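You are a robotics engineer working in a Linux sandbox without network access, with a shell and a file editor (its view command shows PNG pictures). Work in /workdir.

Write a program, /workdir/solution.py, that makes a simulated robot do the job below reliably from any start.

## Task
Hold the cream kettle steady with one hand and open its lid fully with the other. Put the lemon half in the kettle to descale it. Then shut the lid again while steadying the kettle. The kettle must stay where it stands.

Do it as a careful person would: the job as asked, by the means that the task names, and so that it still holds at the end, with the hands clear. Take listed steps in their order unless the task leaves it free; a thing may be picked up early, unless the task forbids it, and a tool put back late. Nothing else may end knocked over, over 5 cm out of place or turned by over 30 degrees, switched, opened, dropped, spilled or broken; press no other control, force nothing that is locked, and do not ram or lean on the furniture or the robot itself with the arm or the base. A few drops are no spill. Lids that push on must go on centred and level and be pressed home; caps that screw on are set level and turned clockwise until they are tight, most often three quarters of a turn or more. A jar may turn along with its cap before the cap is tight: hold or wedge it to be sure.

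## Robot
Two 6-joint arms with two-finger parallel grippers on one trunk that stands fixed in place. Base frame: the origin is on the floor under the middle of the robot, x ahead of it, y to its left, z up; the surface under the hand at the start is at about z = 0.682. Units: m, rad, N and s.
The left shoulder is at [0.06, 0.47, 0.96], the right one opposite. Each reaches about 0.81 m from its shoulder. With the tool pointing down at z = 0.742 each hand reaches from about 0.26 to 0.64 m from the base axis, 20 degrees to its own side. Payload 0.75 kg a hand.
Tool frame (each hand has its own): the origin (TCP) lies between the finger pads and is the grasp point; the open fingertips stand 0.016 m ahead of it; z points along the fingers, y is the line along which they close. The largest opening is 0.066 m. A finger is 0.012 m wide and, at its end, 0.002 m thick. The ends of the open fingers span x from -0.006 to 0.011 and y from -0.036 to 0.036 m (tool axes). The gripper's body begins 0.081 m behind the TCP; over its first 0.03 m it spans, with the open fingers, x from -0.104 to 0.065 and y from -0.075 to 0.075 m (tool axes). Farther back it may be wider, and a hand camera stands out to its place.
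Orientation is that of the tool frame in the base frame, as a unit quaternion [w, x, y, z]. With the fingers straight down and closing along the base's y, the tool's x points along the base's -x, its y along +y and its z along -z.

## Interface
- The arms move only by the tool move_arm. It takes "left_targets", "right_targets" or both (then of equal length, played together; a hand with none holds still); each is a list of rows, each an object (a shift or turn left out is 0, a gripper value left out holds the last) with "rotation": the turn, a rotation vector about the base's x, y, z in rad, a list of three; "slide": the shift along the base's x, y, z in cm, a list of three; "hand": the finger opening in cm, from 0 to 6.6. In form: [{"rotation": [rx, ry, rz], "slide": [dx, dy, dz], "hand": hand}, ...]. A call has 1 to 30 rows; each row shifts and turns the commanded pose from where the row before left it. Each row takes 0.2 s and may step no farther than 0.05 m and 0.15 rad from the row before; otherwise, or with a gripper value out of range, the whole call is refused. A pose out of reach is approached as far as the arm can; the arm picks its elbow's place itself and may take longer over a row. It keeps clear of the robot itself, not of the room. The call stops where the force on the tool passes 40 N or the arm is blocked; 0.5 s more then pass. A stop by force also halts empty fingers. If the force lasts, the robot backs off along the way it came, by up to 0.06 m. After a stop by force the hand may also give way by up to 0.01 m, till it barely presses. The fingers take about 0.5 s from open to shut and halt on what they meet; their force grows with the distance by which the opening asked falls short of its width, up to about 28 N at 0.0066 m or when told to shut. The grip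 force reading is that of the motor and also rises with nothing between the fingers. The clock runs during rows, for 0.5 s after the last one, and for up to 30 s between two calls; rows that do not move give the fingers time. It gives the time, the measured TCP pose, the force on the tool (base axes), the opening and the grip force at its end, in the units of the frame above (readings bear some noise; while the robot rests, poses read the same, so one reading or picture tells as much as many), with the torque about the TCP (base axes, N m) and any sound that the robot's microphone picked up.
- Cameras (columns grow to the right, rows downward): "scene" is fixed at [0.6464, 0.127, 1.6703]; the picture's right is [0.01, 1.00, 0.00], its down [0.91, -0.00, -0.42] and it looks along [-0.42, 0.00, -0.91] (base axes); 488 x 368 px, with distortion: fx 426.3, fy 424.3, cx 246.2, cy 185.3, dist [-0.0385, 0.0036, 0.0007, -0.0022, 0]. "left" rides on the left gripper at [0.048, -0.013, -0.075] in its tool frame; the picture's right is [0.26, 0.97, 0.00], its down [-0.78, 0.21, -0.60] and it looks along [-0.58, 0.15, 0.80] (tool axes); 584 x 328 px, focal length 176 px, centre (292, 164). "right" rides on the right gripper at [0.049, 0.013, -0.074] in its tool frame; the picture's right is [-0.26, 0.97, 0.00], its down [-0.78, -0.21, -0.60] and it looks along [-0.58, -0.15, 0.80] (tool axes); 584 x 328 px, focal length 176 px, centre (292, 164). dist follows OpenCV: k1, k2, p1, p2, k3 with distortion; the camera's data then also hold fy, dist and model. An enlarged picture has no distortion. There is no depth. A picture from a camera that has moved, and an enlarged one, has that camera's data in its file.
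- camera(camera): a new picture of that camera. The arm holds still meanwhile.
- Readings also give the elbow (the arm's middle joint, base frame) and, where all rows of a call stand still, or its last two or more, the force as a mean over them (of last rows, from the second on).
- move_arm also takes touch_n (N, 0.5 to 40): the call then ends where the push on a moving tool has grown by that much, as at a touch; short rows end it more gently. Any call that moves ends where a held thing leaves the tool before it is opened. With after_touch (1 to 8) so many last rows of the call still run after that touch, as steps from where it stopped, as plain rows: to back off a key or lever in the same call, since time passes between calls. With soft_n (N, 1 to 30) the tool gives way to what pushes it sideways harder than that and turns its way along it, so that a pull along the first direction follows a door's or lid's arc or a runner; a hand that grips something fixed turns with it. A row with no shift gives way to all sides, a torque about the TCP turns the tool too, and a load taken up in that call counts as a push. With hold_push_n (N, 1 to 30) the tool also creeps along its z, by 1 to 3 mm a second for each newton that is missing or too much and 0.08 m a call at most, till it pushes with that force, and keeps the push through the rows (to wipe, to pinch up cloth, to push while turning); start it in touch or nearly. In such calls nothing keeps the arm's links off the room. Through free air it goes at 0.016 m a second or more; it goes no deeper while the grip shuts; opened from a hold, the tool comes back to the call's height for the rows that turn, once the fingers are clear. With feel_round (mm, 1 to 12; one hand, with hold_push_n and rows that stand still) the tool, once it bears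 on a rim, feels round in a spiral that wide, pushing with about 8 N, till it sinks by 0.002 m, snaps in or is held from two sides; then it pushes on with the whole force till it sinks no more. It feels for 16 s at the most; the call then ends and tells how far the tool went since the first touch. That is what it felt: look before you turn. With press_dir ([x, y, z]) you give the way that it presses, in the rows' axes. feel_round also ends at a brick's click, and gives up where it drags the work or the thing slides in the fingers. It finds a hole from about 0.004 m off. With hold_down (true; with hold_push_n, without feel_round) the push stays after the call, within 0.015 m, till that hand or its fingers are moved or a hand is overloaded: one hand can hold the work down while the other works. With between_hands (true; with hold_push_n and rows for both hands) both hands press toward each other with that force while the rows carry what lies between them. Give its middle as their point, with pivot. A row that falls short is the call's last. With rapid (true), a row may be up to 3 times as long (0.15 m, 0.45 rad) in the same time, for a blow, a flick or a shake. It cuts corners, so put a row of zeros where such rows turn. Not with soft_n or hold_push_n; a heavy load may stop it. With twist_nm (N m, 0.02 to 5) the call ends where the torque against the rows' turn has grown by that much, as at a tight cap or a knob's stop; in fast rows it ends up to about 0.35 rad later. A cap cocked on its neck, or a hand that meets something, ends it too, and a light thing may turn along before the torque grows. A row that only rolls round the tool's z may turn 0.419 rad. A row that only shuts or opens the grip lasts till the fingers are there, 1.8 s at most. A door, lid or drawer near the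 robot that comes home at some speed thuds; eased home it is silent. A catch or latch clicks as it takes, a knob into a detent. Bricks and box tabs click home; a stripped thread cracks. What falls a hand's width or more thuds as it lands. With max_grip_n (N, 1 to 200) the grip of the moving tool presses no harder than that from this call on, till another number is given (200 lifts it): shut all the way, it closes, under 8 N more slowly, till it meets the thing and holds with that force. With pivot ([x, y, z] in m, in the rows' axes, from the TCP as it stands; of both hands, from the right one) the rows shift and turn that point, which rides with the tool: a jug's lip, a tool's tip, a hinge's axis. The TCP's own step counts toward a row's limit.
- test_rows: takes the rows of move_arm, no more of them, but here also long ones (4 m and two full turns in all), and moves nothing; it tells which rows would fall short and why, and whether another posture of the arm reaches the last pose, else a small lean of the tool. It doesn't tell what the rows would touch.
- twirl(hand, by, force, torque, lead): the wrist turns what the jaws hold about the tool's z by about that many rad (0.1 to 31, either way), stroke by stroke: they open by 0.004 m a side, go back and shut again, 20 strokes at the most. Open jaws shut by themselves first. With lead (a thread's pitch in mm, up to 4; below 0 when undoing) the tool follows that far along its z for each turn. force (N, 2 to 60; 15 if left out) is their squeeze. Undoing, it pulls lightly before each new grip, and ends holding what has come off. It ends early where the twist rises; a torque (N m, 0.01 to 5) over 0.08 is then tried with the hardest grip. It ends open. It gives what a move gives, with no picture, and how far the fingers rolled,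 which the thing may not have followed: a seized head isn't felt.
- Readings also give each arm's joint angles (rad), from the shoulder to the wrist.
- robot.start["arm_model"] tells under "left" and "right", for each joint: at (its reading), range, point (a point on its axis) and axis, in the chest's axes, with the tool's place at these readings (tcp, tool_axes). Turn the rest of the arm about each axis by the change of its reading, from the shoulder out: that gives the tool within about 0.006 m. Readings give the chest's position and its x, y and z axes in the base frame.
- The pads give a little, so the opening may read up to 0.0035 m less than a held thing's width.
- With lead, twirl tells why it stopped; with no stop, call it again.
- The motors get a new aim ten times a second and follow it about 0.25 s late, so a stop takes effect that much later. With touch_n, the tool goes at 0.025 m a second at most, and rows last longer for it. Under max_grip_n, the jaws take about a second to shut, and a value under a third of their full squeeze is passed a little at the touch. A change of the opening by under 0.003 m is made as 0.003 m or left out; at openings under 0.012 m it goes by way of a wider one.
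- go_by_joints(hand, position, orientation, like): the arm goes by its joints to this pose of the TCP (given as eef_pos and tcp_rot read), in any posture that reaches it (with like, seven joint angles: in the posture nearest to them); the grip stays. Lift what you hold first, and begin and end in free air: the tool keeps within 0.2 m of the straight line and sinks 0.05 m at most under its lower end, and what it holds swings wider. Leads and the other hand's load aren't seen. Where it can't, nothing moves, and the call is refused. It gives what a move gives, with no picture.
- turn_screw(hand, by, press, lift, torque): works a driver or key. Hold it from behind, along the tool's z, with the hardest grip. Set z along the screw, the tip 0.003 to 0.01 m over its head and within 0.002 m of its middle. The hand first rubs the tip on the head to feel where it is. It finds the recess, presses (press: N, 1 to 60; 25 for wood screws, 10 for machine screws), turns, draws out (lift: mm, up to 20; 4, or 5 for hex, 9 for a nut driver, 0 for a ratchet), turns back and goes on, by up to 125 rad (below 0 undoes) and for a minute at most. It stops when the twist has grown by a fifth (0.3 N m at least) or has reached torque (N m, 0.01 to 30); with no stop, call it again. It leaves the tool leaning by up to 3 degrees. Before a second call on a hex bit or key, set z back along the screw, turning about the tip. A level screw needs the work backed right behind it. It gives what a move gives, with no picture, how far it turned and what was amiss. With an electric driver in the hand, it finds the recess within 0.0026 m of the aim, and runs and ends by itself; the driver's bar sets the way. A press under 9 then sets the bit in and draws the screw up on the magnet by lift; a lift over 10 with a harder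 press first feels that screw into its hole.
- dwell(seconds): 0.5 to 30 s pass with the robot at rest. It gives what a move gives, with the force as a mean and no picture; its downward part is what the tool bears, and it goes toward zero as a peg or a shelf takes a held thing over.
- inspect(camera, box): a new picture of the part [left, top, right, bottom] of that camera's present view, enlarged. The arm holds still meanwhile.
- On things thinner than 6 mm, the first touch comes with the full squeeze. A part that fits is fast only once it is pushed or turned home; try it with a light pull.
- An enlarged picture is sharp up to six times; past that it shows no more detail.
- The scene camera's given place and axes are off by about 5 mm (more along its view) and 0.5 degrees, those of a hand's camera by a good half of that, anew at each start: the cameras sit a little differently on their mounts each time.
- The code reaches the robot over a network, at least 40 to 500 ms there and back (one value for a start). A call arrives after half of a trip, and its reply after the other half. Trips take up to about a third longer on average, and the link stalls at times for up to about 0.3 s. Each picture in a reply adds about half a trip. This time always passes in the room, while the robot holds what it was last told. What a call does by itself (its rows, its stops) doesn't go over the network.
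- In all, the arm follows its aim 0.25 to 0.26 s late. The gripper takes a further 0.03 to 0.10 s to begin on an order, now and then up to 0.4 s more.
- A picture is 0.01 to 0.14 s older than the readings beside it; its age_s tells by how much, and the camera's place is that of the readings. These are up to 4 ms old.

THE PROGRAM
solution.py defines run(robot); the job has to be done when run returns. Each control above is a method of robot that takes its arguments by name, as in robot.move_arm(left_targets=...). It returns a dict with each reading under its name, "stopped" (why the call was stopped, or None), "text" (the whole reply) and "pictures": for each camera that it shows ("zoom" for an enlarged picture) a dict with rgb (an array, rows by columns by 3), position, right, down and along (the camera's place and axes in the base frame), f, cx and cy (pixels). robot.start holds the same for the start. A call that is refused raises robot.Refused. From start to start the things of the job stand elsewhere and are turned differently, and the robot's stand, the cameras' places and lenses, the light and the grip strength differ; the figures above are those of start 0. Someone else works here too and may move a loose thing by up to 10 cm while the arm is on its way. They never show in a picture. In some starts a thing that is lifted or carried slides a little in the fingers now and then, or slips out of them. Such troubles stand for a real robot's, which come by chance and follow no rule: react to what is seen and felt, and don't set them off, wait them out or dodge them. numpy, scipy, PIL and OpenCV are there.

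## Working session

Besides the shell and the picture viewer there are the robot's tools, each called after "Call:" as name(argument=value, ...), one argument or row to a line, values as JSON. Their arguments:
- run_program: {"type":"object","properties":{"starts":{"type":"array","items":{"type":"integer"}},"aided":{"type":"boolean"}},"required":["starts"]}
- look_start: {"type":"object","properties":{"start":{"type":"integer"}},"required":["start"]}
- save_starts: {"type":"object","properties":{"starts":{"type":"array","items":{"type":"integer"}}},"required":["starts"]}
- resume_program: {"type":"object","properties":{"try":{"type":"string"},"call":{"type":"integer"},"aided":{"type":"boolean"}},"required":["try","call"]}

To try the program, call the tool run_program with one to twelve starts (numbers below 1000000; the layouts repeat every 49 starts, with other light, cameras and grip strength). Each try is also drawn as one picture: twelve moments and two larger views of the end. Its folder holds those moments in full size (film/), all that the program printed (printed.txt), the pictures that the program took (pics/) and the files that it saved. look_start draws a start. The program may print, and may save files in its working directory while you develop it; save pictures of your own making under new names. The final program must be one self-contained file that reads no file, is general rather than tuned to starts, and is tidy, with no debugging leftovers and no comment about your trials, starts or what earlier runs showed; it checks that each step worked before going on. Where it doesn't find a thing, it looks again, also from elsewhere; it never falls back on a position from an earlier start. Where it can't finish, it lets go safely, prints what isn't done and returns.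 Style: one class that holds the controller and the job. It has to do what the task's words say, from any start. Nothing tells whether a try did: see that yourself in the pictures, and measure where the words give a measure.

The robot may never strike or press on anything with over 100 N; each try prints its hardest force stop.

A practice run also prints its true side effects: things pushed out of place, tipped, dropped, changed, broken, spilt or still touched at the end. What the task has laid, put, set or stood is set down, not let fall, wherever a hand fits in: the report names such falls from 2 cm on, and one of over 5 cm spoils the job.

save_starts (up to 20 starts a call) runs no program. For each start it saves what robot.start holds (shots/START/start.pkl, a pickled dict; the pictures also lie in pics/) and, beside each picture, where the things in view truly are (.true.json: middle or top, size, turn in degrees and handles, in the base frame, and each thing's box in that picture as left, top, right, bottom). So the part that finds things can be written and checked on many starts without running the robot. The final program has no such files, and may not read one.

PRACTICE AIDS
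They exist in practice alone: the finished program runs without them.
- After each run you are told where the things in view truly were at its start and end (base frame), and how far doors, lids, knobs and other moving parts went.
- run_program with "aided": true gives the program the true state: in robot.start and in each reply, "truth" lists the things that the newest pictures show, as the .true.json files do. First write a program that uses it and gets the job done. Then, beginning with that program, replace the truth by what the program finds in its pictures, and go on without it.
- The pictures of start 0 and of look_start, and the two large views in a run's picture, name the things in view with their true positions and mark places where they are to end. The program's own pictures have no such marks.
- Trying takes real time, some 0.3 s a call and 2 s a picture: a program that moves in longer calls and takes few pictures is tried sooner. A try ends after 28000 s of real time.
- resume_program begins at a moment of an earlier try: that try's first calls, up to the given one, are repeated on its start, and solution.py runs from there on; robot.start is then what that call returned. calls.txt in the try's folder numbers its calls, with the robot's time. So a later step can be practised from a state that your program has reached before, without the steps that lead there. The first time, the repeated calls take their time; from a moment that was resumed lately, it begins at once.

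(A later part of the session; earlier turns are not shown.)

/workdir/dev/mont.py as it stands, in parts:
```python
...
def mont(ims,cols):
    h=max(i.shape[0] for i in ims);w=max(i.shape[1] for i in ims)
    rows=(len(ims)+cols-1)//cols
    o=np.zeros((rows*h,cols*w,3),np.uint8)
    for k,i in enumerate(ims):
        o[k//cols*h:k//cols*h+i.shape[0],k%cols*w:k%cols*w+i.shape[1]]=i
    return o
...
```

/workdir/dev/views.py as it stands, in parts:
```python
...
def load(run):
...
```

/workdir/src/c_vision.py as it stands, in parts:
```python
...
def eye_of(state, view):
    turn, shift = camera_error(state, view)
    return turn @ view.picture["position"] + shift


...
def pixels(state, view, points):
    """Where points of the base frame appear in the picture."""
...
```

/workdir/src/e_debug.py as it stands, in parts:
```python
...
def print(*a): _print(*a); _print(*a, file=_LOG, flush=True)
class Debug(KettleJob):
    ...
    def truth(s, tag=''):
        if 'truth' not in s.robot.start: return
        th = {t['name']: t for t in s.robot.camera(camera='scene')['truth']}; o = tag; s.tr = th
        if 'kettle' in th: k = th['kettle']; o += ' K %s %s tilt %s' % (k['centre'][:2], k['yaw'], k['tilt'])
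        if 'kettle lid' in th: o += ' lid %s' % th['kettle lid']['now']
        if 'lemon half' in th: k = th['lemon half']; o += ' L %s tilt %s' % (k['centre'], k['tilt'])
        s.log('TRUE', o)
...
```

```bash
cd /workdir && sed -n 1,330p src/d_job.py
```

```text
# ---------------------------------------------------------------- the job

PARK = {hand: inverse(hand, np.array([0.3, 0.45 * SIDE[hand], 1.1]), spin(1, np.pi - 0.29), 1) for hand in HANDS}
DRIFT = np.array([0.002, 0.003, 0.003, 0.005, 0.005, 0.005])  # of the joints' errors between two looks
ROW_SHARES = np.array([12.5, 12.5, 12.5, 12.5, 12.5, 7.5])  # rows for each joint's turn by a radian
LEMON_GRIP_N, FULL_GRIP_N = 10.0, 200.0


def mirrored(hand, joints):
    """The left arm counts its rolling joints the other way round."""
    return joints * np.where([True, False, False, True, False, True], -SIDE[hand], 1.0)


def believable(found):
    return found.score > 0.34 and found.count >= 24 and found.surprise < 60


class KettleJob:
    """The controller of both arms, the estimate of the scene, and the steps of the job."""

    def __init__(self, robot):
        self.robot = robot
        self.mean, self.cov = np.zeros(len(STATE_SPREAD)), np.diag(STATE_SPREAD ** 2)
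        self.joints, self.gap, self.force, self.sounds = {}, {}, {}, ""
        self.read(robot.start)
        self.aim = dict(self.joints)  # the commanded joints
        self.gripped_at = {}  # the joints at which each hand closed on what it holds
        self.near = set()  # the hands that are within the standoff of a thing
        self.carrier = self.carried_from = self.plan = None

    # ------------------------------------------------------------ moving

    def read(self, reply):
        for hand in HANDS:
            self.joints[hand] = mirrored(hand, np.delete(reply[hand + "_joint angles"], 2))
            self.gap[hand] = reply[hand + "_finger_gap"]
            self.force[hand] = np.linalg.norm(reply[hand + "_ft_force"])
        self.sounds += " ".join(line for line in reply["text"].splitlines() if line.startswith("heard"))
        stopped = reply["stopped"]
        if stopped:
            self.aim = {hand: joints + lag(hand, joints)[0] for hand, joints in self.joints.items()}
        if stopped and "left the tool" in stopped:
            self.lose_hold("left" if "(left" in stopped else "right")
        return stopped

    def lose_hold(self, hand):
        self.gripped_at.pop(hand, None)
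        if hand == self.carrier:
            self.carrier = None
        raise RuntimeError("the %s hand lost its hold" % hand)

    def posture(self, hand):
        return self.joints[hand] + self.mean[SLACK[hand]]

    def tool(self, hand):
        return forward(hand, self.posture(hand))[:2]

    def balls(self, hand):
        return arm_balls(hand, self.posture(hand), self.gap[hand])

    def at_kettle(self, pose):
        return to_base(self.mean[KETTLE], *pose)

    def strain(self, hand):
        """How far something holds the tool back, beyond what weight and friction explain."""
        joints = self.joints[hand]
        sag, play = lag(hand, joints)
        lead = self.aim[hand] - joints - sag
        return jacobian(hand, joints) @ (lead - np.clip(lead, -play, play))

    def drive(self, hand, goals, pace):
        """Command the joints through these readings, ahead by their lag; tells why it stopped."""
        aims, here = [self.aim[hand]], self.joints[hand]
        for goal in goals:
            (sag, play), step = lag(hand, goal), goal - here
            moving = np.abs(step) > 0.0015
            aim = goal + sag + np.where(moving, np.sign(step) * play, np.clip(aims[-1] - goal - sag, -play, play))
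            start = np.clip(aims[-1], *np.sort([aim - step * moving, aim], axis=0))
            here = np.where(moving, goal, here)
            for first, last, stride in ((aims[-1], start, 0.03), (start, aim, pace)):
                length = np.linalg.norm(np.subtract(*forward(hand, np.array([first, last]))[0]))
                count = max(length / stride, np.abs(last - first) @ ROW_SHARES)
                aims += list(np.linspace(first, last, int(count + (0.5 if last is start else 1.0)) + 1)[1:])
        self.aim[hand] = aims[-1]
        positions, turns = forward(hand, np.array(aims))[:2]
        rows = [{"slide": (100 * slide).tolist(), "rotation": turn_between(before, after).tolist()}
                for slide, before, after in zip(np.diff(positions, axis=0), turns, turns[1:])]
        for first in range(0, len(rows), 30):
            stopped = self.read(self.robot.move_arm(**{hand + "_targets": rows[first:first + 30]}))
            if stopped:
                return stopped
        return None

    def readings_for(self, hand, position, turn):
        """The joint readings that truly bring the tool to these poses in the present posture."""
        here = self.posture(hand)
        joints = inverse(hand, position, turn, np.sign(here[4]))
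        if np.isnan(joints).any():
            raise RuntimeError("the %s hand cannot reach that far" % hand)
        return self.joints[hand] + (joints - here + np.pi) % (2 * np.pi) - np.pi

    def follow(self, hand, position, turn, pace=0.008):
        """Lead the tool through these poses; where it touches something, the soft joints give way."""
        self.drive_through(hand, self.readings_for(hand, position, turn).reshape(-1, 6), pace)

    def drive_through(self, hand, goals, pace):
        for _ in range(6):
            if not self.drive(hand, goals, pace):
                return
            if not self.stretched(hand):
                break
            goals = goals[min(np.abs(goals - self.joints[hand]).sum(1).argmin() + 1, len(goals) - 1):]
        raise RuntimeError("the %s arm was stopped" % hand)

    def stretched(self, hand):
        """Near full reach the joints' friction alone can read as a force that stops a move."""
        return np.linalg.norm(forward(hand, self.joints[hand])[3] - SHOULDER[hand]) > 0.54

    def move(self, hand, position, turn, within=0.01, pace=0.015):
        """Go straight to a pose and correct what is left over, unless something is in the way."""
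        start, start_turn = self.tool(hand)
        shares = np.linspace(0.0, 1.0, int(np.linalg.norm(position - start) / 0.03) + 2)[1:, None]
        turns = Rotation.from_rotvec(shares * turn_between(start_turn, turn)).as_matrix() @ start_turn
        self.follow(hand, start + shares * (position - start), turns, pace)
        for _ in range(3):
            miss = position - self.tool(hand)[0]
            if np.linalg.norm(miss) < within or np.linalg.norm(self.strain(hand)) > 0.004:
                break
            step = np.linalg.solve(jacobian(hand, self.posture(hand))[:, :3], miss)
            self.drive(hand, [self.joints[hand] + np.pad(np.clip(step, -0.03, 0.03), (0, 3))], pace)
        if np.linalg.norm(position - self.tool(hand)[0]) > within + 0.008:
            raise RuntimeError("the %s hand did not get to its place" % hand)

    def lean(self, hand, force):
        """Push on what the hand grips with this force, given in kettle axes."""
        rest = self.gripped_at[hand]
        torques = jacobian(hand, rest).T @ turned(spin(2, self.mean[2]), force)
        return self.drive(hand, [rest + torques / STIFFNESS], 0.004)

    def ease(self, hand):
        """Stop pushing, and leave the arm where it is."""
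        self.drive(hand, [self.joints[hand]], 0.004)

    def set_gap(self, hand, gap, grip_n=FULL_GRIP_N):
        self.read(self.robot.move_arm(**{hand + "_targets": [{"hand": 100 * gap}]}, max_grip_n=grip_n))

    def grip(self, hand, thing, least, most, grip_n=FULL_GRIP_N):
        self.set_gap(hand, 0.0, grip_n)
        if not least < self.gap[hand] < most:
            raise RuntimeError("the %s hand missed the %s" % (hand, thing))
        self.gripped_at[hand] = self.joints[hand]

    def routes(self, hand, target):
        """Ways through two raised postures to the target that keep clear of everything, best first."""
        start = self.posture(hand)
        lift, fold, turn = grid([0.0, 0.2, 0.45], [0.0, 0.7], [0.0, 0.35 * SIDE[hand]])
        detours = np.pad(np.c_[turn, -lift, fold * lift], ((0, 0), (0, 3)))
        vias = [np.vstack([end + detours, np.r_[PARK[hand][:3], end[3:]]]) for end in (start, target)]
        routes = np.array([[start, first, second, target] for first in vias[0] for second in vias[1]])
        legs = np.diff(routes, axis=1)
        samples = routes[:, :3, None] + np.linspace(0.0, 1.0, 12)[:, None] * legs[:, :, None]
        balls = arm_balls(hand, samples, self.gap[hand])
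        room = np.minimum(clearance(balls, self.mean[KETTLE], self.mean[LID]), room_between(balls, self.balls(OTHER[hand])))
        room = (room - LEMON_RADIUS * (BALLS < 2) * (hand == self.carrier)).min(-1)
        lengths = np.linalg.norm(legs * [3.0, 3.0, 2.0, 1.0, 1.0, 0.5], axis=-1)
        cost = (lengths * (1 + shortfall(room, 0.06, 0.012).mean(-1))).sum(1)
        needed = min(0.015, room[0, 0, 0] - 0.003, room[0, -1, -1] - 0.003)
        clear = (room.min((1, 2)) > needed) & (limit_room(routes[:, 1:3]).min(1) > -0.15)
        return [routes[k] for k in np.argsort(cost) if clear[k]]

    def swing_to(self, hand, joints):
        """One short move by the joints to these readings."""
        sag, play = lag(hand, joints)
        aim = np.clip(joints + sag + np.sign(joints - self.joints[hand]) * play, JOINT_LOW + 0.02, JOINT_HIGH - 0.02)
        position, turn = forward(hand, aim)[:2]
        stopped = self.read(self.robot.go_by_joints(
            hand=hand, position=position.tolist(), orientation=np.roll(Rotation.from_matrix(turn).as_quat(), 1).tolist(),
            like=np.insert(mirrored(hand, aim), 2, 0.0).tolist()))
        if stopped:
            raise RuntimeError("the %s arm was stopped on its way" % hand)
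        self.aim[hand] = aim

    def travel(self, hand, target):
        """Go round the kettle and the other arm to a posture."""
        for choice in range(4):
            routes = self.routes(hand, target)
            if len(routes) <= 3 * choice:
                break
            route = routes[3 * choice] - self.mean[SLACK[hand]]
            if hand == self.carrier:
                return self.drive_through(hand, resample(route, 13)[1:], 0.025)
            try:
                for start, end in zip(route, route[1:]):
                    count = int(np.ceil((np.abs(end - start) / [0.6, 0.6, 0.6, 0.9, 0.9, 1.6]).max() - 0.01))
                    for joints in np.linspace(start, end, count + 1)[1:]:
                        self.swing_to(hand, joints)
                return
            except self.robot.Refused:
                continue
        raise RuntimeError("no free way for the %s arm" % hand)

    def back_off(self, hand, distance=STANDOFF):
        if hand in self.near:
            self.move(hand, *backed(*self.tool(hand), distance))
            self.near.discard(hand)

    def let_go(self, hand):
        """Give up what the hand holds without a jolt, and draw the hand back."""
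        if hand == self.carrier:
            self.put_back(hand)
        if hand in self.gripped_at:
            self.drive(hand, [self.gripped_at.pop(hand)], 0.004)
        if self.gap[hand] < HANDLE_GAP - 0.004:
            self.set_gap(hand, HANDLE_GAP)
        self.back_off(hand)

    def park(self, hand):
        self.let_go(hand)
        if np.abs(self.posture(hand) - PARK[hand]).max() > 0.2:
            self.travel(hand, PARK[hand])

    # ------------------------------------------------------------ seeing

    def view(self, camera, picture=None):
        """A picture together with the arms' readings and the balls that may hide things in it."""
        joints, gaps, carrier = dict(self.joints), dict(self.gap), self.carrier

        def obstacles(state):
            centres, radii = [], []
            for hand in HANDS:
                posture = joints[hand] + state[SLACK[hand]]
                shown = BALLS < (2 * len(FINGER_BALLS) if hand == camera else len(BALLS))
                centres.append(arm_balls(hand, posture, gaps[hand])[shown])
                radii.append(BALL_RADII[shown])
                if hand == carrier:
                    centres.append([forward(hand, posture)[0]])
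                    radii.append([LEMON_RADIUS + 0.004])
            return np.concatenate(centres), np.concatenate(radii)

        picture = picture or self.robot.camera(camera=camera)["pictures"][camera]
        return SimpleNamespace(camera=camera, picture=picture, joints=joints.get(camera), gap=gaps.get(camera),
                               obstacles=obstacles)

    def close_view(self, point, radius):
        """An enlarged scene picture of the space round a point."""
        whole = SimpleNamespace(camera="scene", picture=self.robot.start["pictures"]["scene"])
        spots = pixels(self.mean, whole, point + radius * np.vstack([np.eye(3), -np.eye(3)]))
        size = np.array(whole.picture["rgb"].shape[1::-1])
        low = np.clip(spots.min(0), 0, size - 40)
        box = np.r_[low, np.clip(spots.max(0), low + 40, size)].astype(int).tolist()
        return self.view("scene", self.robot.inspect(camera="scene", box=box)["pictures"]["zoom"])

    def doubt(self, part, spread):
        indices = np.arange(len(self.mean))[part]
        self.cov[indices, indices] += np.square(spread)

    def adopt(self, found):
        if believable(found):
            self.mean, self.cov = found.mean, (found.cov + found.cov.T) / 2
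        return believable(found)

    def assume_lid(self, angle, spread=0.005):
        self.mean, self.cov = loosened(self.mean, self.cov, LID, angle, spread)

    def look(self, hand, model=kettle_outline):
        """Correct the estimate from a picture of this hand's camera; tells whether the thing is there."""
        view = self.view(hand)
        self.doubt(SLACK[hand], DRIFT)
        if model is lemon_outline:
            self.doubt(LEMON, [0.002, 0.002, 0.0])
            return self.adopt(fit(self.mean, self.cov, view, model)) or self.adopt(search_lemon(self.mean, self.cov, view))
        if self.adopt(fit(self.mean, self.cov, view, model)):
            return True
        self.doubt(SLACK[hand], 4 * DRIFT)
        self.doubt(KETTLE, [0.005, 0.005, 0.05])
        return self.adopt(fit(self.mean, self.cov, view, model))

    def kettle_view(self):
        return self.close_view(self.at_kettle((np.array([0.02, 0.0, 0.17]), np.eye(3)))[0], 0.19)

    def lid_is_open(self):
        """The mouth is as dark as the lid, so it is the outline of the upright lid that tells."""
        view = self.kettle_view()
        self.doubt(KETTLE, [0.001, 0.001, 0.015])
        upright = fit(*loosened(self.mean, self.cov, LID, OPEN, 0.02), view, kettle_outline)
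        if upright.score > 0.27 and upright.lid_weights.size >= 15 and upright.lid_weights.mean() > 0.19:
            self.adopt(upright)
            self.assume_lid(OPEN)
            return True
        if not self.adopt(fit(*loosened(self.mean, self.cov, LID, min(self.mean[LID], AJAR), 0.02), view, kettle_outline)):
            raise RuntimeError("the lid cannot be seen")
        return False

    def lid_angle(self, hand, guess, spread):
        """Measure the lid's angle with this hand's camera."""
        self.assume_lid(guess, spread)
        self.look(hand)
        return self.mean[LID]

    def search(self, finder):
        """Look for a thing all over the counter; failing that, again with the arms aside and from their cameras."""
        if self.adopt(finder(self.mean, self.cov, self.view("scene"))):
            return True
        for hand in self.hands_in_leaving_order():
            self.park(hand)
            self.set_gap(hand, WIDE)
        return any(self.adopt(finder(self.mean, self.cov, self.view(camera))) for camera in ("scene",) + HANDS)

    def hands_in_leaving_order(self):
        return sorted(HANDS, key=lambda hand: self.plan is not None and hand == self.plan.hold.hand)

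    def approach(self, plan, pose, gap, distances, model=kettle_outline):
        """Go to a grip's standoff and close in on `pose`, looking before each step; tells whether the thing stayed."""
        hand, planned = plan.hand, pose()[0]
        self.back_off(hand)
        standoff = inverse(hand, *backed(*pose(), STANDOFF), np.sign(plan.joints[0, 4]))
        fits = np.abs(standoff - plan.joints[0]).max() < 0.6
        if gap is not None and abs(gap - self.gap[hand]) > 0.002:
            self.set_gap(hand, gap)
        self.travel(hand, standoff if fits else plan.joints[0])
        for step, distance in enumerate(distances):
            seen = self.look(hand, model) or (step > 0 and model is kettle_outline and self.gripped_at)
            if not seen or np.linalg.norm(pose()[0] - planned) > 0.03:
                return False
            self.near.add(hand)
            self.move(hand, *backed(*pose(), distance), within=0.0025 + distance / 10)
        return True

    def approach_kettle(self, plan, pose, gap, distances):
        if not self.approach(plan, lambda: self.at_kettle(pose), gap, distances):
```

```bash
cd /workdir && sed -n 331,610p src/d_job.py; cat src/e_debug.py
```

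```text
            raise RuntimeError("the %s hand does not see the kettle where it was" % plan.hand)

    # ------------------------------------------------------------ the steps

    def survey(self):
        """Find the kettle, move the arms aside and measure their errors against it."""
        pictures = self.robot.start["pictures"]
        for hand in HANDS:
            self.adopt(fit(self.mean, self.cov, self.view(hand, pictures[hand]), finger_outline))
        self.mean[KETTLE] = [0.45, 0.1, 0.0]
        self.adopt(search_kettle(self.mean, self.cov, self.view("scene", pictures["scene"])))
        for hand in HANDS:
            self.park(hand)
            self.adopt(fit(self.mean, self.cov, self.view(hand), finger_outline))
        self.find_kettle()

    def find_kettle(self):
        if not self.search(search_kettle):
            raise RuntimeError("the kettle was not found")
        if not self.lid_is_open():
            self.assume_lid(np.clip(self.mean[LID], 0.0, AJAR), 0.02)
        self.plan = plan_lid(self.mean[KETTLE])
        if self.plan is None:
            raise RuntimeError("the kettle's handle and lid are out of reach")

    def hold_kettle(self):
        plan = self.plan.hold
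        if plan.hand not in self.gripped_at:
            self.park(OTHER[plan.hand])
            self.approach_kettle(plan, handle_pose(plan.grip), HANDLE_GAP, (0.035, 0.0))
            self.grip(plan.hand, "handle", 0.014, 0.032)
            self.doubt(KETTLE, [0.002, 0.002, 0.02])
            self.steady(0.0)

    def steady(self, pull):
        """Bear down on the handle, the harder the more the other hand pulls at the lid."""
        self.lean(self.plan.hold.hand, [-1.5 - 0.3 * pull, 0.0, -5.0 - 0.8 * pull])

    def grip_knob(self, lid):
        plan = self.plan.knob
        standoff = SimpleNamespace(hand=plan.hand, joints=plan.joints[::-1] if lid > 1.0 else plan.joints)
        self.approach_kettle(standoff, knob_pose(plan.grip, lid), KNOB_GAP, (0.03, 0.0))
        self.grip(plan.hand, "knob", 0.015, 0.03)

    def swing_lid(self, start, end):
        """Lead the lid by its knob, a stretch at a time."""
        plan = self.plan.knob
        lids = np.linspace(start, end, int(abs(end - start) / 0.08) + 2)[1:]
        for stretch in np.array_split(lids, 1 + len(lids) // 5):
            self.follow(plan.hand, *self.at_kettle(knob_pose(plan.grip, stretch)))
            self.gripped_at[plan.hand] = self.joints[plan.hand]
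            if self.gap[plan.hand] < 0.013:
                self.lose_hold(plan.hand)
            if np.linalg.norm(self.strain(plan.hand)) > 0.015:
                raise RuntimeError("the lid does not follow its knob")

    def free_catch(self):
        """Pull the knob up, harder by steps, till the lid comes."""
        hand = self.plan.knob.hand
        start = self.tool(hand)[0]
        for pull in np.arange(3.0, 34.0, 3.0):
            if pull > 6.0:
                self.steady(pull - 6.0)
            self.lean(hand, [0.1 * pull, 0.0, pull])
            if self.gap[hand] < 0.013:
                break
            if (self.tool(hand)[0] - start)[2] > 0.005:
                self.steady(0.0)
                return
        raise RuntimeError("the lid's catch did not give")

    def get_under_lid(self):
        """Slip the lower finger into the slot in front of the lid; where it is held back, aim lower or higher."""
        plan = self.plan.fork
        hand = plan.hand
        entry, under = fork_pose(plan.grip, FORK_LIDS[0], tip=SLOT), fork_pose(plan.grip, FORK_LIDS[0])
        self.approach_kettle(plan, backed(*entry, 0.012), WIDE, (0.025, 0.0))
        for shift in (0.0, 0.003, -0.003, 0.006):
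            shift = shift * plan.grip["flip"] * entry[1][:, 1]
            self.look(hand)
            self.move(hand, *self.at_kettle(backed(entry[0] + shift, entry[1], 0.006)), within=0.0015)
            inside = self.at_kettle((under[0] + shift, under[1]))
            self.follow(hand, *inside, 0.004)
            if (inside[0] - self.tool(hand)[0]) @ inside[1][:, 2] < 0.004:
                return
            self.move(hand, *self.at_kettle(backed(*entry, 0.014)))
        raise RuntimeError("the finger did not get under the lid")

    def lift_with_finger(self):
        plan = self.plan.fork
        self.follow(plan.hand, *self.at_kettle(fork_pose(plan.grip, np.linspace(FORK_LIDS[0], FORK_LIDS[2], 7)[1:])))
        self.follow(plan.hand, *self.at_kettle(fork_pose(plan.grip, np.linspace(FORK_LIDS[2], FORK_LIDS[-1], 12)[1:])))
        self.assume_lid(OPEN, 0.05)
        self.back_off(plan.hand)

    def open_lid(self):
        if self.mean[LID] > 1.0:
            return
        opener = self.plan.knob.hand
        self.hold_kettle()
        self.grip_knob(self.mean[LID] if self.mean[LID] > AJAR / 2 else 0.0)
        self.free_catch()
        if self.plan.fork:
            self.swing_lid(UNLATCHED, AJAR + 0.03)
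            self.assume_lid(AJAR, 0.02)
            self.let_go(opener)
            self.get_under_lid()
            self.lift_with_finger()
        else:
            self.swing_lid(0.1, OPEN + 0.02)
            self.assume_lid(OPEN, 0.05)
            self.let_go(opener)
        self.park(opener)
        if not self.lid_is_open():
            raise RuntimeError("the lid did not stay open")

    def pick_lemon(self, plan):
        """Tells whether the hand got the lemon."""
        hand = plan.hand
        if not self.approach(plan, lambda: raised(*lemon_pose(plan.grip, self.mean[LEMON]), 0.006), WIDE,
                             (0.04, 0.01, 0.0), lemon_outline):
            return False
        self.follow(hand, *lemon_pose(plan.grip, self.mean[LEMON]), 0.004)
        self.ease(hand)
        self.set_gap(hand, 0.0, LEMON_GRIP_N)
        if not 0.04 < self.gap[hand] < 0.058:
            self.set_gap(hand, WIDE)
            return False
        self.carrier, self.carried_from = hand, self.posture(hand)
        return True

    def check_lemon(self, hand):
        if self.gap[hand] < 0.018:
            self.lose_hold(hand)

    def put_back(self, hand):
        """Set the lemon down where it was picked up."""
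        if self.gap[hand] > 0.018:
            pose = forward(hand, self.carried_from)[:2]
            if np.linalg.norm(self.tool(hand)[0] - pose[0]) > 0.07:
                self.back_off(hand, 0.05)
                self.travel(hand, inverse(hand, *raised(*pose, 0.06), np.sign(self.carried_from[4])))
            self.near.add(hand)
            self.move(hand, *raised(*pose, 0.005), within=0.004)
            self.follow(hand, *pose, 0.004)
            self.set_gap(hand, WIDE)
        self.carrier = None

    def shift_lemon(self, plan):
        """Leave the lemon where it is easy to take; set on its edge, it rolls onto its peel."""
        hand = plan.hand
        positions, turns = shift_poses(plan.grip, self.mean[LEMON])
        self.follow(hand, positions[:-1], turns[:-1], 0.015)
        self.check_lemon(hand)
        self.follow(hand, positions[-1], turns[-1], 0.004)
        self.set_gap(hand, WIDE)
        self.carrier = None
        self.mean[LEMON] = [plan.grip["x"], plan.grip["y"], 1.0]
        self.park(hand)

    def drop_lemon(self, plan):
        hand = plan.hand
        self.move(hand, *raised(*self.tool(hand), 0.06))
        self.near.discard(hand)
        self.check_lemon(hand)
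        self.approach_kettle(plan, drop_pose(plan.grip, False), None, (0.04, 0.0))
        self.check_lemon(hand)
        self.look(hand)
        self.move(hand, *self.at_kettle(drop_pose(plan.grip)), within=0.003, pace=0.008)
        self.check_lemon(hand)
        self.set_gap(hand, DROP_GAP)
        self.carrier = None
        self.read(self.robot.dwell(seconds=0.5))
        self.move(hand, *self.at_kettle(drop_pose(plan.grip, False)), within=0.004)
        self.back_off(hand)

    def put_lemon_in(self):
        for _ in range(6):
            if not self.search(search_lemon):
                raise RuntimeError("the lemon was not found")
            holder = self.plan.hold.hand if self.plan.hold.hand in self.gripped_at else None
            plan = plan_lemon(self.mean[KETTLE], self.mean[LEMON], holder, self.balls(self.plan.hold.hand))
            if plan is None:
                raise RuntimeError("the lemon is out of reach")
            if not plan.holding:
                for hand in self.hands_in_leaving_order():
                    if hand == plan.pick.hand:
                        self.let_go(hand)
                    else:
                        self.park(hand)
            if not self.pick_lemon(plan.pick):
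                self.park(plan.pick.hand)
            elif plan.drop:
                return self.drop_lemon(plan.drop)
            else:
                self.shift_lemon(plan.pick)
        raise RuntimeError("no hand could take the lemon to the kettle")

    def lower_with_fingers(self):
        """Hook the open lid with the upper finger, then let it ride down on the lower one."""
        plan = self.plan.fork
        hand, gap = plan.hand, plan.grip["gap"]
        standoff = SimpleNamespace(hand=hand, joints=plan.joints[::-1])
        self.approach_kettle(standoff, backed(*fork_pose(plan.grip, OPEN, gap), 0.003), WIDE, (0.045, 0.0))
        self.set_gap(hand, gap)
        self.follow(hand, *self.at_kettle(fork_pose(plan.grip, np.linspace(OPEN, FORK_LIDS[-3], 8)[1:], gap)))
        self.set_gap(hand, WIDE)
        self.follow(hand, *self.at_kettle(fork_pose(plan.grip, np.linspace(FORK_LIDS[-3], FORK_LIDS[0], 12)[1:])))
        self.follow(hand, *self.at_kettle(backed(*fork_pose(plan.grip, FORK_LIDS[0], tip=SLOT), 0.01)), 0.004)
        self.assume_lid(AJAR, 0.02)
        self.back_off(hand)
        if self.lid_is_open():
            raise RuntimeError("the finger did not hook the lid")

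    def press_home(self):
        hand = self.plan.knob.hand
        for push in np.arange(4.0, 35.0, 3.0):
            if self.lean(hand, [-0.2 * push, 0.0, -push]) or "click" in self.sounds:
                break
        self.gripped_at[hand] = self.joints[hand]
        return "click" in self.sounds

    def shut_lid(self):
        opener, self.sounds = self.plan.knob.hand, ""
        self.hold_kettle()
        if self.lid_is_open():
            if self.plan.fork:
                self.lower_with_fingers()
                self.grip_knob(AJAR)
            else:
                self.grip_knob(OPEN)
                self.swing_lid(OPEN, AJAR + 0.02)
        else:
            self.assume_lid(AJAR, 0.02)
            self.grip_knob(AJAR)
        clicked = self.press_home()
        self.let_go(opener)
        if self.lid_angle(opener, AJAR / 2, 0.03) > AJAR / 2 and not clicked:
            raise RuntimeError("the lid did not latch")
        self.assume_lid(0.0)

    def clear(self):
        for hand in self.hands_in_leaving_order():
            self.park(hand)

    def recover(self):
        """Let go of everything and take stock."""
        self.clear()
        if self.plan:
            self.find_kettle()

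    def run(self):
        steps = [("find the kettle", self.survey), ("open the lid", self.open_lid),
                 ("put the lemon half in the kettle", self.put_lemon_in), ("shut the lid", self.shut_lid),
                 ("move the hands clear", self.clear)]
        setbacks = 0
        while steps and setbacks < 5:
            try:
                if setbacks:
                    self.recover()
                while steps:
                    steps[0][1]()
                    steps.pop(0)
            except (RuntimeError, self.robot.Refused) as trouble:
                print("Setback while trying to %s: %s" % (steps[0][0], trouble))
                setbacks += 1
        if steps:
            self.give_up()
        print("Not done: " + ", ".join(name for name, _ in steps) if steps else "Done.")

    def give_up(self):
        for hand in self.hands_in_leaving_order():
            try:
                self.park(hand)
            except (RuntimeError, self.robot.Refused) as trouble:
                print("The %s hand is not clear: %s" % (hand, trouble))


def run(robot):
    KettleJob(robot).run()


import time as _t, pickle as _p
np.set_printoptions(precision=3, suppress=True, linewidth=200)
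_LOG = open('log.txt', 'w'); _print = print
def print(*a): _print(*a); _print(*a, file=_LOG, flush=True)
class Debug(KettleJob):
    n = 0; depth = 0; last = None; rec = []; ctx = ''; views = []; tr = None
    def log(s, *a): _print('%5.0f' % s.last.get('time', 0), ' ' * s.depth, *a, flush=True, file=_LOG)
    def read(s, reply):
        s.last = reply; st = reply['stopped']
        h = [l for l in reply['text'].splitlines() if l.startswith('heard')]
        if st or h: s.log('!!', (st or '')[:75], h, {k: round(float(np.linalg.norm(reply[k + '_ft_force']))) for k in HANDS})
        try: return KettleJob.read(s, reply)
        finally:
            if hasattr(s, 'gripped_at'): s.rec.append(dict(t=reply.get('time'), aim=dict(s.aim), q=dict(s.joints), f=dict(s.force), st=st, ctx=s.ctx, held=list(s.gripped_at), gap=dict(s.gap), fv={k: (reply[k + '_ft_force'], reply[k + '_wrist_torque']) for k in HANDS}))
    def truth(s, tag=''):
        if 'truth' not in s.robot.start: return
        th = {t['name']: t for t in s.robot.camera(camera='scene')['truth']}; o = tag; s.tr = th
        if 'kettle' in th: k = th['kettle']; o += ' K %s %s tilt %s' % (k['centre'][:2], k['yaw'], k['tilt'])
        if 'kettle lid' in th: o += ' lid %s' % th['kettle lid']['now']
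        if 'lemon half' in th: k = th['lemon half']; o += ' L %s tilt %s' % (k['centre'], k['tilt'])
        s.log('TRUE', o)
    def view(s, camera, picture=None):
        s.v = v = KettleJob.view(s, camera, picture); s.n += 1
        pic = dict(v.picture); pic['rgb'] = cv2.imencode('.png', pic['rgb'])[1]
        s.views.append(dict(n=s.n, camera=camera, picture=pic, joints=dict(s.joints), gaps=dict(s.gap), carrier=s.carrier, mean=s.mean.copy(), cov=s.cov.copy(), truth=s.tr))
        return v
    def adopt(s, f):
        ok = KettleJob.adopt(s, f); v = s.v
        if f.score:
            s.log('see %d %s %.2f n%d s%.0f %s K %s lid %.1f L %s' % (s.n, v.camera, f.score, f.count, f.surprise, ('ok' if ok else 'BAD') + (' lw%.2f' % f.lid_weights.mean() if f.lid_weights.size else ''), f.mean[:3], np.degrees(f.mean[3]), f.mean[4:7]), np.round(f.mean[SLACK[v.camera]] * 1e3) if v.camera != 'scene' else '')
        else: s.log('see %d %s nothing' % (s.n, v.camera))
        im = (255 * (v.picture['rgb'][:, :, ::-1] / 255.) ** .7).astype(np.uint8).copy(); st = f.mean if f.score else s.mean
        for m, c in ((kettle_outline, (0, 0, 255)), (lemon_outline, (255, 0, 0))) + (((finger_outline, (0, 255, 0)),) if v.camera != 'scene' else ()):
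            for u in visible_outline(st, v, m)[1]: cv2.circle(im, (int(u[0] * 16 - 8), int(u[1] * 16 - 8)), 12, c, -1, shift=4)
        cv2.imwrite('v%02d.jpg' % s.n, im)
        return ok
    def move(s, hand, p, t, **k):
        c = s.calls; KettleJob.move(s, hand, p, t, **k)
        s.log('move', hand[0], 'err', np.round((s.tool(hand)[0] - p) * 1e3, 1), 'calls', s.calls - c, 'F%.0f' % s.force[hand], 'strain %.1f' % (1e3 * np.linalg.norm(s.strain(hand))))
    calls = 0
    def drive(s, *a):
        s.calls += 1; s.ctx = ('drive', a[0], a[2] if len(a) > 2 else 0)
        try: return KettleJob.drive(s, *a)
        finally: s.ctx = ''
    def swing_to(s, h, j):
        try: KettleJob.swing_to(s, h, j)
        except s.robot.Refused as e: s.log('!! refused', s.joints[h], j, str(e)[:200]); raise
        s.rec[-1].update(aim=dict(s.aim), ctx=('swing', h, 0))
    def lean(s, hand, f):
        r = KettleJob.lean(s, hand, f)
        s.log('lean', hand[0], np.array(f), 'moved', np.round((forward(hand, s.joints[hand])[0] - forward(hand, s.gripped_at[hand])[0]) @ spin(2, s.mean[2]) * 1e3, 1), 'F%.0f' % s.force[hand], 'gap', s.gap[hand]); return r
    def set_gap(s, hand, gap, *a):
        KettleJob.set_gap(s, hand, gap, *a); s.log('gap', hand[0], gap, '->', s.gap[hand], s.last[hand + '_grasp_force'])
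    def follow(s, hand, p, t, pace=0.008):
        KettleJob.follow(s, hand, p, t, pace)
        if pace != 0.015: s.log('follow', hand[0], 'err', np.round((s.tool(hand)[0] - p.reshape(-1, 3)[-1]) @ spin(2, s.mean[2]) * 1e3, 1), 'F%.0f' % s.force[hand], 'strain', np.round(s.strain(hand) @ spin(2, s.mean[2]) * 1e3, 1)); s.truth()
    def approach(s, plan, *a):
        if not hasattr(plan, 'grip'): s.log('knob', {k: round(float(v), 2) for k, v in s.plan.knob.grip.items()})
        if hasattr(plan, 'grip'): s.log('plan', plan.hand, '%.1f' % plan.cost, {k: round(float(np.degrees(v) if k in ('azimuth', 'elevation', 'pitch', 'skew', 'last_pitch', 'veer', 'roll', 'dip') else v), 3) for k, v in plan.grip.items()})
        return KettleJob.approach(s, plan, *a)
def _wrap(name):
    def f(s, *a):
        s.log('>', name); s.depth += 1
        try: return getattr(KettleJob, name)(s, *a)
        finally: s.depth -= 1; s.truth('after ' + name)
    setattr(Debug, name, f)
for _n in 'hold_kettle grip_knob free_catch get_under_lid lift_with_finger open_lid pick_lemon shift_lemon drop_lemon lower_with_fingers press_home shut_lid recover'.split(): _wrap(_n)
def run(robot):
    t = _t.time(); d = Debug(robot)
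    try: d.run()
    finally: _p.dump(d.rec, open('rec.pkl', 'wb')); _p.dump(d.views, open('views.pkl', 'wb')); print('real %.0f s, robot %.0f s' % (_t.time() - t, d.last['time']))
```

```bash
cd /workdir && ls runs | tail -40; for f in dev/views.py dev/job.py dev/off.py dev/t_y.py dev/lplans.py dev/plans.py dev/brief.py dev/lem.py; do echo "## $f"; cat $f; done
```

```text
006_start11
006_start24
006_start29
007_start29
008_start18
009_start24
009_start26
010_start30
011_start30
012_start29
012_start30
013_start30
014_start30
015_start30
016_start30
017_start30
018_start0
018_start6
018_start7
019_start0
019_start1
019_start30
019_start4
019_start6
019_start7
019_start8
019_start9
020_start1
020_start30
020_start6
020_start7
021_start30
021_start6
021_start7
022_start1
022_start30
022_start41
022_start45
022_start7
022_start8
## dev/views.py
import sys,glob;sys.path.insert(0,'/workdir/dev')
from off import *
def load(run):
    out=[]
    for v in pickle.load(open(f'/workdir/runs/{run}/views.pkl','rb')):
        pic=dict(v['picture']);pic['rgb']=cv2.imdecode(pic['rgb'],1)
        J,G,cam,car=v['joints'],v['gaps'],v['camera'],v['carrier']
        def obstacles(state,J=J,G=G,cam=cam,car=car):
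            b=[arm_balls(h,J[h]+state[SLACK[h]],G[h])[:18 if h==cam else None] for h in HANDS]
            r=[BALL_RADII[:len(x)] for x in b]
            if car: b.append([forward(car,J[car]+state[SLACK[car]])[0]]);r.append([.03])
            return np.vstack(b),np.concatenate(r)
        out.append(SimpleNamespace(n=v['n'],run=run,camera=cam,picture=pic,joints=J.get(cam),gap=G.get(cam),obstacles=obstacles,mean=v['mean'],cov=v['cov'],truth=v['truth'],J=J,G=G,carrier=car,zoom=cam=='scene' and 'dist' not in pic))
    return out
## dev/job.py
from views import *
exec(open('/workdir/src/d_job.py').read())
def mkjob(v,J=None):
    j=KettleJob.__new__(KettleJob);j.mean,j.cov=v.mean.copy(),v.cov.copy();j.joints=dict(J or v.J);j.gap=dict(v.G);j.aim=dict(j.joints);j.carrier=None;j.gripped_at={};j.near=set();return j
## dev/off.py
import sys,pickle,json,time;sys.path.insert(0,'/workdir/dev')
from layouts import layout
from mont import mont
exec(''.join(open(f'/workdir/src/{n}.py').read() for n in('a_geometry','b_planner','c_vision')))
np.set_printoptions(precision=3,suppress=True,linewidth=200)
def jn(st,h):
    q=np.delete(np.array(st[h+'_joint angles']),2);q[[0,3,5]]*=-SIDE[h];return q
def mkview(cam,pic,st):
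    J={h:jn(st,h) for h in HANDS};G={h:st[h+'_finger_gap'] for h in HANDS}
    def obstacles(state):
        b=[arm_balls(h,J[h]+state[SLACK[h]],G[h])[:18 if h==cam else None] for h in HANDS]
        return np.vstack(b),np.concatenate([BALL_RADII[:len(x)] for x in b])
    return SimpleNamespace(camera=cam,picture=pic,joints=J.get(cam),gap=G.get(cam),obstacles=obstacles)
def draw(state,view,models,txt='',scale=1):
    im=(255*(view.picture['rgb'][:,:,::-1]/255.)**.7).astype(np.uint8).copy()
    if scale!=1: im=cv2.resize(im,None,fx=scale,fy=scale,interpolation=cv2.INTER_CUBIC)
    for m in models:
        o,sp,n=visible_outline(state,view,m)
        for u,k in zip(sp*scale,n):
            cv2.circle(im,(int(u[0]*16-8),int(u[1]*16-8)),12,(0,0,255),-1,shift=4)
    cv2.putText(im,txt,(3,im.shape[0]-6),0,.45,(0,255,255));return im
def fresh(): return np.zeros(37),np.diag(STATE_SPREAD**2)
## dev/t_y.py
from views import *
def yel(v,m,l,h):
    y=channels(v,1.0)[...,1]
    r=lambda R:sample(y,pixels(m,v,rings([R],[COUNTER+h],20)+[l[0],l[1],0])[None])[0]
    return np.median(r(.01)),np.percentile(r(.015),30),np.percentile(r(.038),70)
a=[];fp=[]
for s in range(49):
    st=pickle.load(open(f'/workdir/shots/{s}/start.pkl','rb'));k,l=layout(s);v=mkview('scene',st['pictures']['scene'],st);m,c=fresh()
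    a.append(yel(v,m,l,.008))
    y=channels(v,1.0)[...,1]
    i,o=(sample(y,ring_spots(m,v,R,.016)) for R in(.015,.038));ct=np.percentile(i,30,axis=0)-np.maximum(np.percentile(o,70,axis=0),0)
    ct[(np.linalg.norm(COUNTER_GRID-l,axis=1)<.04)|(COUNTER_GRID[:,1]>.18)|(COUNTER_GRID[:,0]>.64)]=0;fp.append((round(float(ct.max()),2),s,COUNTER_GRID[ct.argmax()].round(2).tolist()))
a=np.array(a);print(np.sort(a[:,0]).round(2));print(np.sort(a[:,1]-np.maximum(a[:,2],0)).round(2)[:10],a[:,2].min(),a[:,2].max());print(sorted(fp)[::-1][:8])
for r in sorted(glob.glob('/workdir/runs/022_*')):
    o=[]
    for v in load(r.split('/')[-1]):
        if v.camera=='scene' and not v.zoom and v.truth and v.truth['lemon half']['tilt']>90: o.append(np.round(yel(v,v.mean,v.truth['lemon half']['centre'],.024),2))
    print(r[-8:],o[0],o[-1])
## dev/lplans.py
from off import *
def g(p):
    if p is None: return '-'
    d=np.linalg.norm(forward(p.hand,p.joints)[3]-SHOULDER[p.hand],axis=1).max()
    return p.hand[0].upper()+'%.1f['%p.cost+','.join(f'{np.degrees(v):.0f}' if k in('azimuth','elevation','dip','roll') else f'{v*1000:.0f}' if k in('x','y','height','ahead','shy') else f'{v:g}' for k,v in p.grip.items() if k!='place')+']%.0f'%(d*1000)
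for s in (range(49) if len(sys.argv)<2 else map(int,sys.argv[1:])):
    k,l=layout(s);t=time.time();P=plan_lemon(k,np.r_[l,0],None,None);t=time.time()-t;o=f'{s} {np.degrees(k[2]):.0f} '
    if P:
        p=P.pick;o+=g(p);place=np.array([p.grip['x'],p.grip['y']]);place=roll_path(place,p.grip['azimuth'])[1]
        P=plan_lemon(k,np.r_[place,1],None,None);o+=' -> '+(g(P.pick)+' '+g(P.drop) if P else 'NONE')
    print(o,'%.0fs'%t,flush=True)
## dev/plans.py
from off import *
def g(p):
    if p is None: return '-'
    d=np.linalg.norm(forward(p.hand,p.joints)[3]-SHOULDER[p.hand],axis=1).max()
    return p.hand[0].upper()+'%.1f['%p.cost+','.join(f'{np.degrees(v):.0f}' if k in('azimuth','elevation','pitch','skew','last_pitch','veer','roll') else f'{v*1000:.0f}' if k in('lever','aside','gap','height','ahead','shy') else f'{v:g}' for k,v in p.grip.items() if k!='sweep')+']%.0f'%(d*1000)
L=sorted(range(49),key=lambda s:layout(s)[0][2]) if len(sys.argv)<2 else map(int,sys.argv[1:])
for s in L:
    k,l=layout(s);t=time.time();P=plan_lid(k);t=time.time()-t;o=f'{s} {np.degrees(k[2]):.0f} '
    if P: o+=f'{P.cost:.1f} H {g(P.hold)} K {g(P.knob)} F {g(P.fork)}'
    for h in HANDS:
        a=pick_plans(h,k,l);b=drop_plans(h,k);o+=' |%.0f %.0f'%(least_cost(a),least_cost(b))
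    print(o.replace('inf','-'),flush=True)
print(t)
## dev/brief.py
import sys,glob,re
for f in sorted(glob.glob(f'/workdir/runs/{sys.argv[1]}_start*/log.txt')):
    L=open(f).read().splitlines(); print('==',f.split('/')[-2],L[-1] if L else '')
    for l in L:
        if re.search(sys.argv[2] if len(sys.argv)>2 else r'Setback|!!|Not done|BAD|Traceback|Error',l): print(l[:170])
## dev/lem.py
import sys,glob,re
for f in sorted(glob.glob(f'/workdir/runs/{sys.argv[1]}_start*/log.txt')):
    print('\n==',f.split('/')[-2],end='')
    for l in open(f):
        l=l.strip()
        if 'gap r 0.0 ' in l: print('\n',l.split()[0],'grip',l.split()[-2:],end='')
        elif ' G ' in l: m=re.search(r'G (\S+) \S+ rel (.*)',l);print(' |',m[1][3:],re.sub(r'[ .\[\]]+',' ',m[2]),end='')
        elif '!!' in l or 'ERR' in l or 'BAD' in l or 'nothing' in l: print('\n  ',l[:100],end='')
        elif re.search('TRUE (roll|rest)',l): print(' ',re.search(r' L (.*)',l)[1] if ' L ' in l else '-',end='')
```

```bash
cd /workdir && cat dev/mont.py; cat > dev/t_cut.py <<'EOF'
from views import *
ims=[]
for r in sorted(glob.glob('/workdir/runs/022_*')):
    V=load(r.split('/')[-1]);o=[]
    for v in V:
        if v.truth and 'lemon half' in v.truth and v.truth['lemon half']['tilt']>90 and v.carrier is None:
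            o.append(v)
    print(r[-8:],[(v.n,v.camera[0],int(v.truth['lemon half']['tilt'])) for v in o])
print(o[0].truth['lemon half'])
EOF
python dev/t_cut.py; cat dev/exp_lemon.py
```

```text
import sys,cv2,numpy as np
def mont(ims,cols):
    h=max(i.shape[0] for i in ims);w=max(i.shape[1] for i in ims)
    rows=(len(ims)+cols-1)//cols
    o=np.zeros((rows*h,cols*w,3),np.uint8)
    for k,i in enumerate(ims):
        o[k//cols*h:k//cols*h+i.shape[0],k%cols*w:k%cols*w+i.shape[1]]=i
    return o
if __name__=='__main__':
    out=sys.argv[1];cols=int(sys.argv[2])
    ims=[]
    for f in sys.argv[3:]:
        i=cv2.imread(f);cv2.putText(i,f[-32:],(3,12),0,0.45,(0,255,255),1);ims.append(i)
    cv2.imwrite(out,mont(ims,cols))
2_start1 [(15, 's', 167), (16, 's', 167), (17, 'r', 167), (18, 'r', 167), (19, 'r', 167), (20, 's', 166), (21, 'r', 166), (22, 'r', 166), (23, 'r', 166), (24, 's', 180), (25, 'r', 180), (26, 'r', 180), (27, 'r', 180), (28, 's', 180), (29, 'r', 180), (30, 'r', 180), (31, 'r', 180)]
_start30 [(15, 's', 166), (16, 's', 166), (17, 'r', 166), (18, 'r', 166), (19, 'r', 166), (20, 's', 167), (21, 'r', 167), (22, 'r', 167), (23, 'r', 167), (24, 's', 166), (25, 'r', 166), (26, 'r', 166), (27, 'r', 166), (28, 's', 166), (29, 'r', 166), (30, 'r', 166), (31, 'r', 166)]
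_start41 [(12, 's', 167), (13, 's', 167), (14, 'r', 167), (15, 'r', 167), (16, 's', 167), (17, 'r', 167), (18, 'r', 167), (19, 'r', 167), (20, 's', 167), (21, 'r', 167), (22, 'r', 167), (23, 'r', 167), (24, 's', 167), (25, 'r', 167), (26, 'r', 167), (27, 'r', 167), (28, 's', 167), (29, 'r', 167), (30, 'r', 167), (31, 'r', 167), (32, 's', 167), (33, 'r', 167), (34, 'r', 167), (35, 'r', 167), (36, 's', 166), (37, 'r', 166), (38, 'r', 166), (39, 'r', 166), (40, 's', 166), (41, 'r', 166), (42, 'r', 166), (43, 'r', 166)]
_start45 [(12, 's', 167), (13, 's', 167), (14, 'r', 167), (15, 'r', 167), (16, 'r', 167), (17, 's', 166), (18, 'r', 166), (19, 'r', 166), (20, 'r', 166), (21, 's', 166), (22, 'r', 166), (23, 'r', 166), (24, 'r', 166), (25, 's', 166), (26, 'r', 166), (27, 'r', 166), (28, 'r', 166)]
2_start7 [(18, 's', 180), (19, 's', 180), (20, 'r', 180), (21, 'r', 180), (22, 'r', 180), (23, 's', 180), (24, 'r', 180), (25, 'r', 180), (26, 'r', 180), (27, 's', 180), (28, 'r', 180), (29, 'r', 180), (30, 'r', 180), (31, 's', 180), (32, 'r', 180), (33, 'r', 180), (34, 'r', 180)]
2_start8 [(12, 's', 146), (13, 's', 146), (14, 'r', 146), (15, 's', 146), (16, 'r', 146), (17, 's', 146), (18, 'r', 146), (19, 's', 146), (20, 'r', 146), (21, 's', 146), (22, 'r', 146), (23, 's', 146), (24, 'r', 146), (25, 's', 146), (26, 'r', 146), (27, 's', 146), (28, 'r', 146)]
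{'name': 'lemon half', 'centre': [0.403, -0.045, 0.697], 'size': [0.053, 0.053, 0.026], 'yaw': 116.0, 'tilt': 146, 'foot_top_z': [0.666, 0.727]}

def rel(d, h):
    d.truth(); P, T = d.tool(h)
    l = d.tr.get('lemon half')
    d.log('G', d.gap[h], d.last[h + '_grasp_force'], 'rel', np.round((np.array(l['centre']) - P) @ T * 1e3) if l else None, l and l['tilt'])
def run(robot):
    d = Debug(robot); h = 'right'
    try:
        d.survey(); d.assume_lid(0.0); deep = 0
        for n in range(9):
            try:
                d.truth(); l = d.tr['lemon half']; up = l['tilt'] > 90
                d.mean[6] = up
                if not d.adopt(search_lemon(d.mean, d.cov, d.view('scene'))):
                    d.mean, d.cov = loosened(d.mean, d.cov, LEMON, [*l['centre'][:2], up], [.008, .008, 1e-4])
                if not up:
                    p = plan_lemon(d.mean[KETTLE], d.mean[LEMON], None, None).pick
                    if not d.pick_lemon(p): d.park('right'); continue
                    _park = d.park; d.park = lambda h: None
                    d.shift_lemon(p); d.park = _park
                    for k in range(6): d.read(robot.dwell(seconds=0.5)); d.truth('roll')
                    d.park(h); d.truth('rest'); d.adopt(SimpleNamespace(score=0, v=d.close_view(np.array(d.tr['lemon half']['centre']), .06))); continue
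                p = pick_plans(h, d.mean[KETTLE], d.mean[LEMON])[0]
                if not d.pick_lemon(p): d.park('right'); continue
                P, T = d.tool(h); rel(d, h)
                d.move(h, P + [0, 0, .035], T); rel(d, h)
                for a in (1, 0, 1, 0):
                    d.move(h, P + [0.04 * a, -0.04 * a, 0.035 + .04 * a], T); rel(d, h)
                d.let_go(h); d.travel(h, inverse(h, P + [0, -.12, .2], T, np.sign(d.joints[h][4])))
                deep += 1
                if deep == 4: break
            except RuntimeError as e:
                print('ERR', e); d.clear()
    finally:
        _p.dump(d.rec, open('rec.pkl', 'wb')); _p.dump(d.views, open('views.pkl', 'wb'))
```

```bash
cd /workdir && cat > dev/t_cut.py <<'EOF'
from views import *
ims=[]
sel={'022_start1':[15,17,19,25],'022_start30':[15,17,18,19],'022_start41':[12,14,15,33],'022_start45':[12,14,15,16],'022_start7':[18,20,21,22],'022_start8':[12,13,14,16]}
for r,ns in sel.items():
    V={v.n:v for v in load(r)}
    for n in ns:
        v=V[n];c=np.array(v.truth['lemon half']['centre'])
        u=pixels(v.mean,v,c);d=np.linalg.norm(eye_of(v.mean,v)-c);h=int(v.picture['f']*.055/d)
        im=cv2.getRectSubPix(v.picture['rgb'][:,:,::-1].copy(),(2*h,2*h),tuple(map(float,u)))
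        im=cv2.resize(im,(240,240),interpolation=cv2.INTER_CUBIC);cv2.putText(im,f'{r[4:]} {n}',(3,12),0,.45,(0,0,255));ims.append(im)
cv2.imwrite('/tmp/a.png',mont(ims,6))
EOF
python dev/t_cut.py
```

```text
(no output)
```

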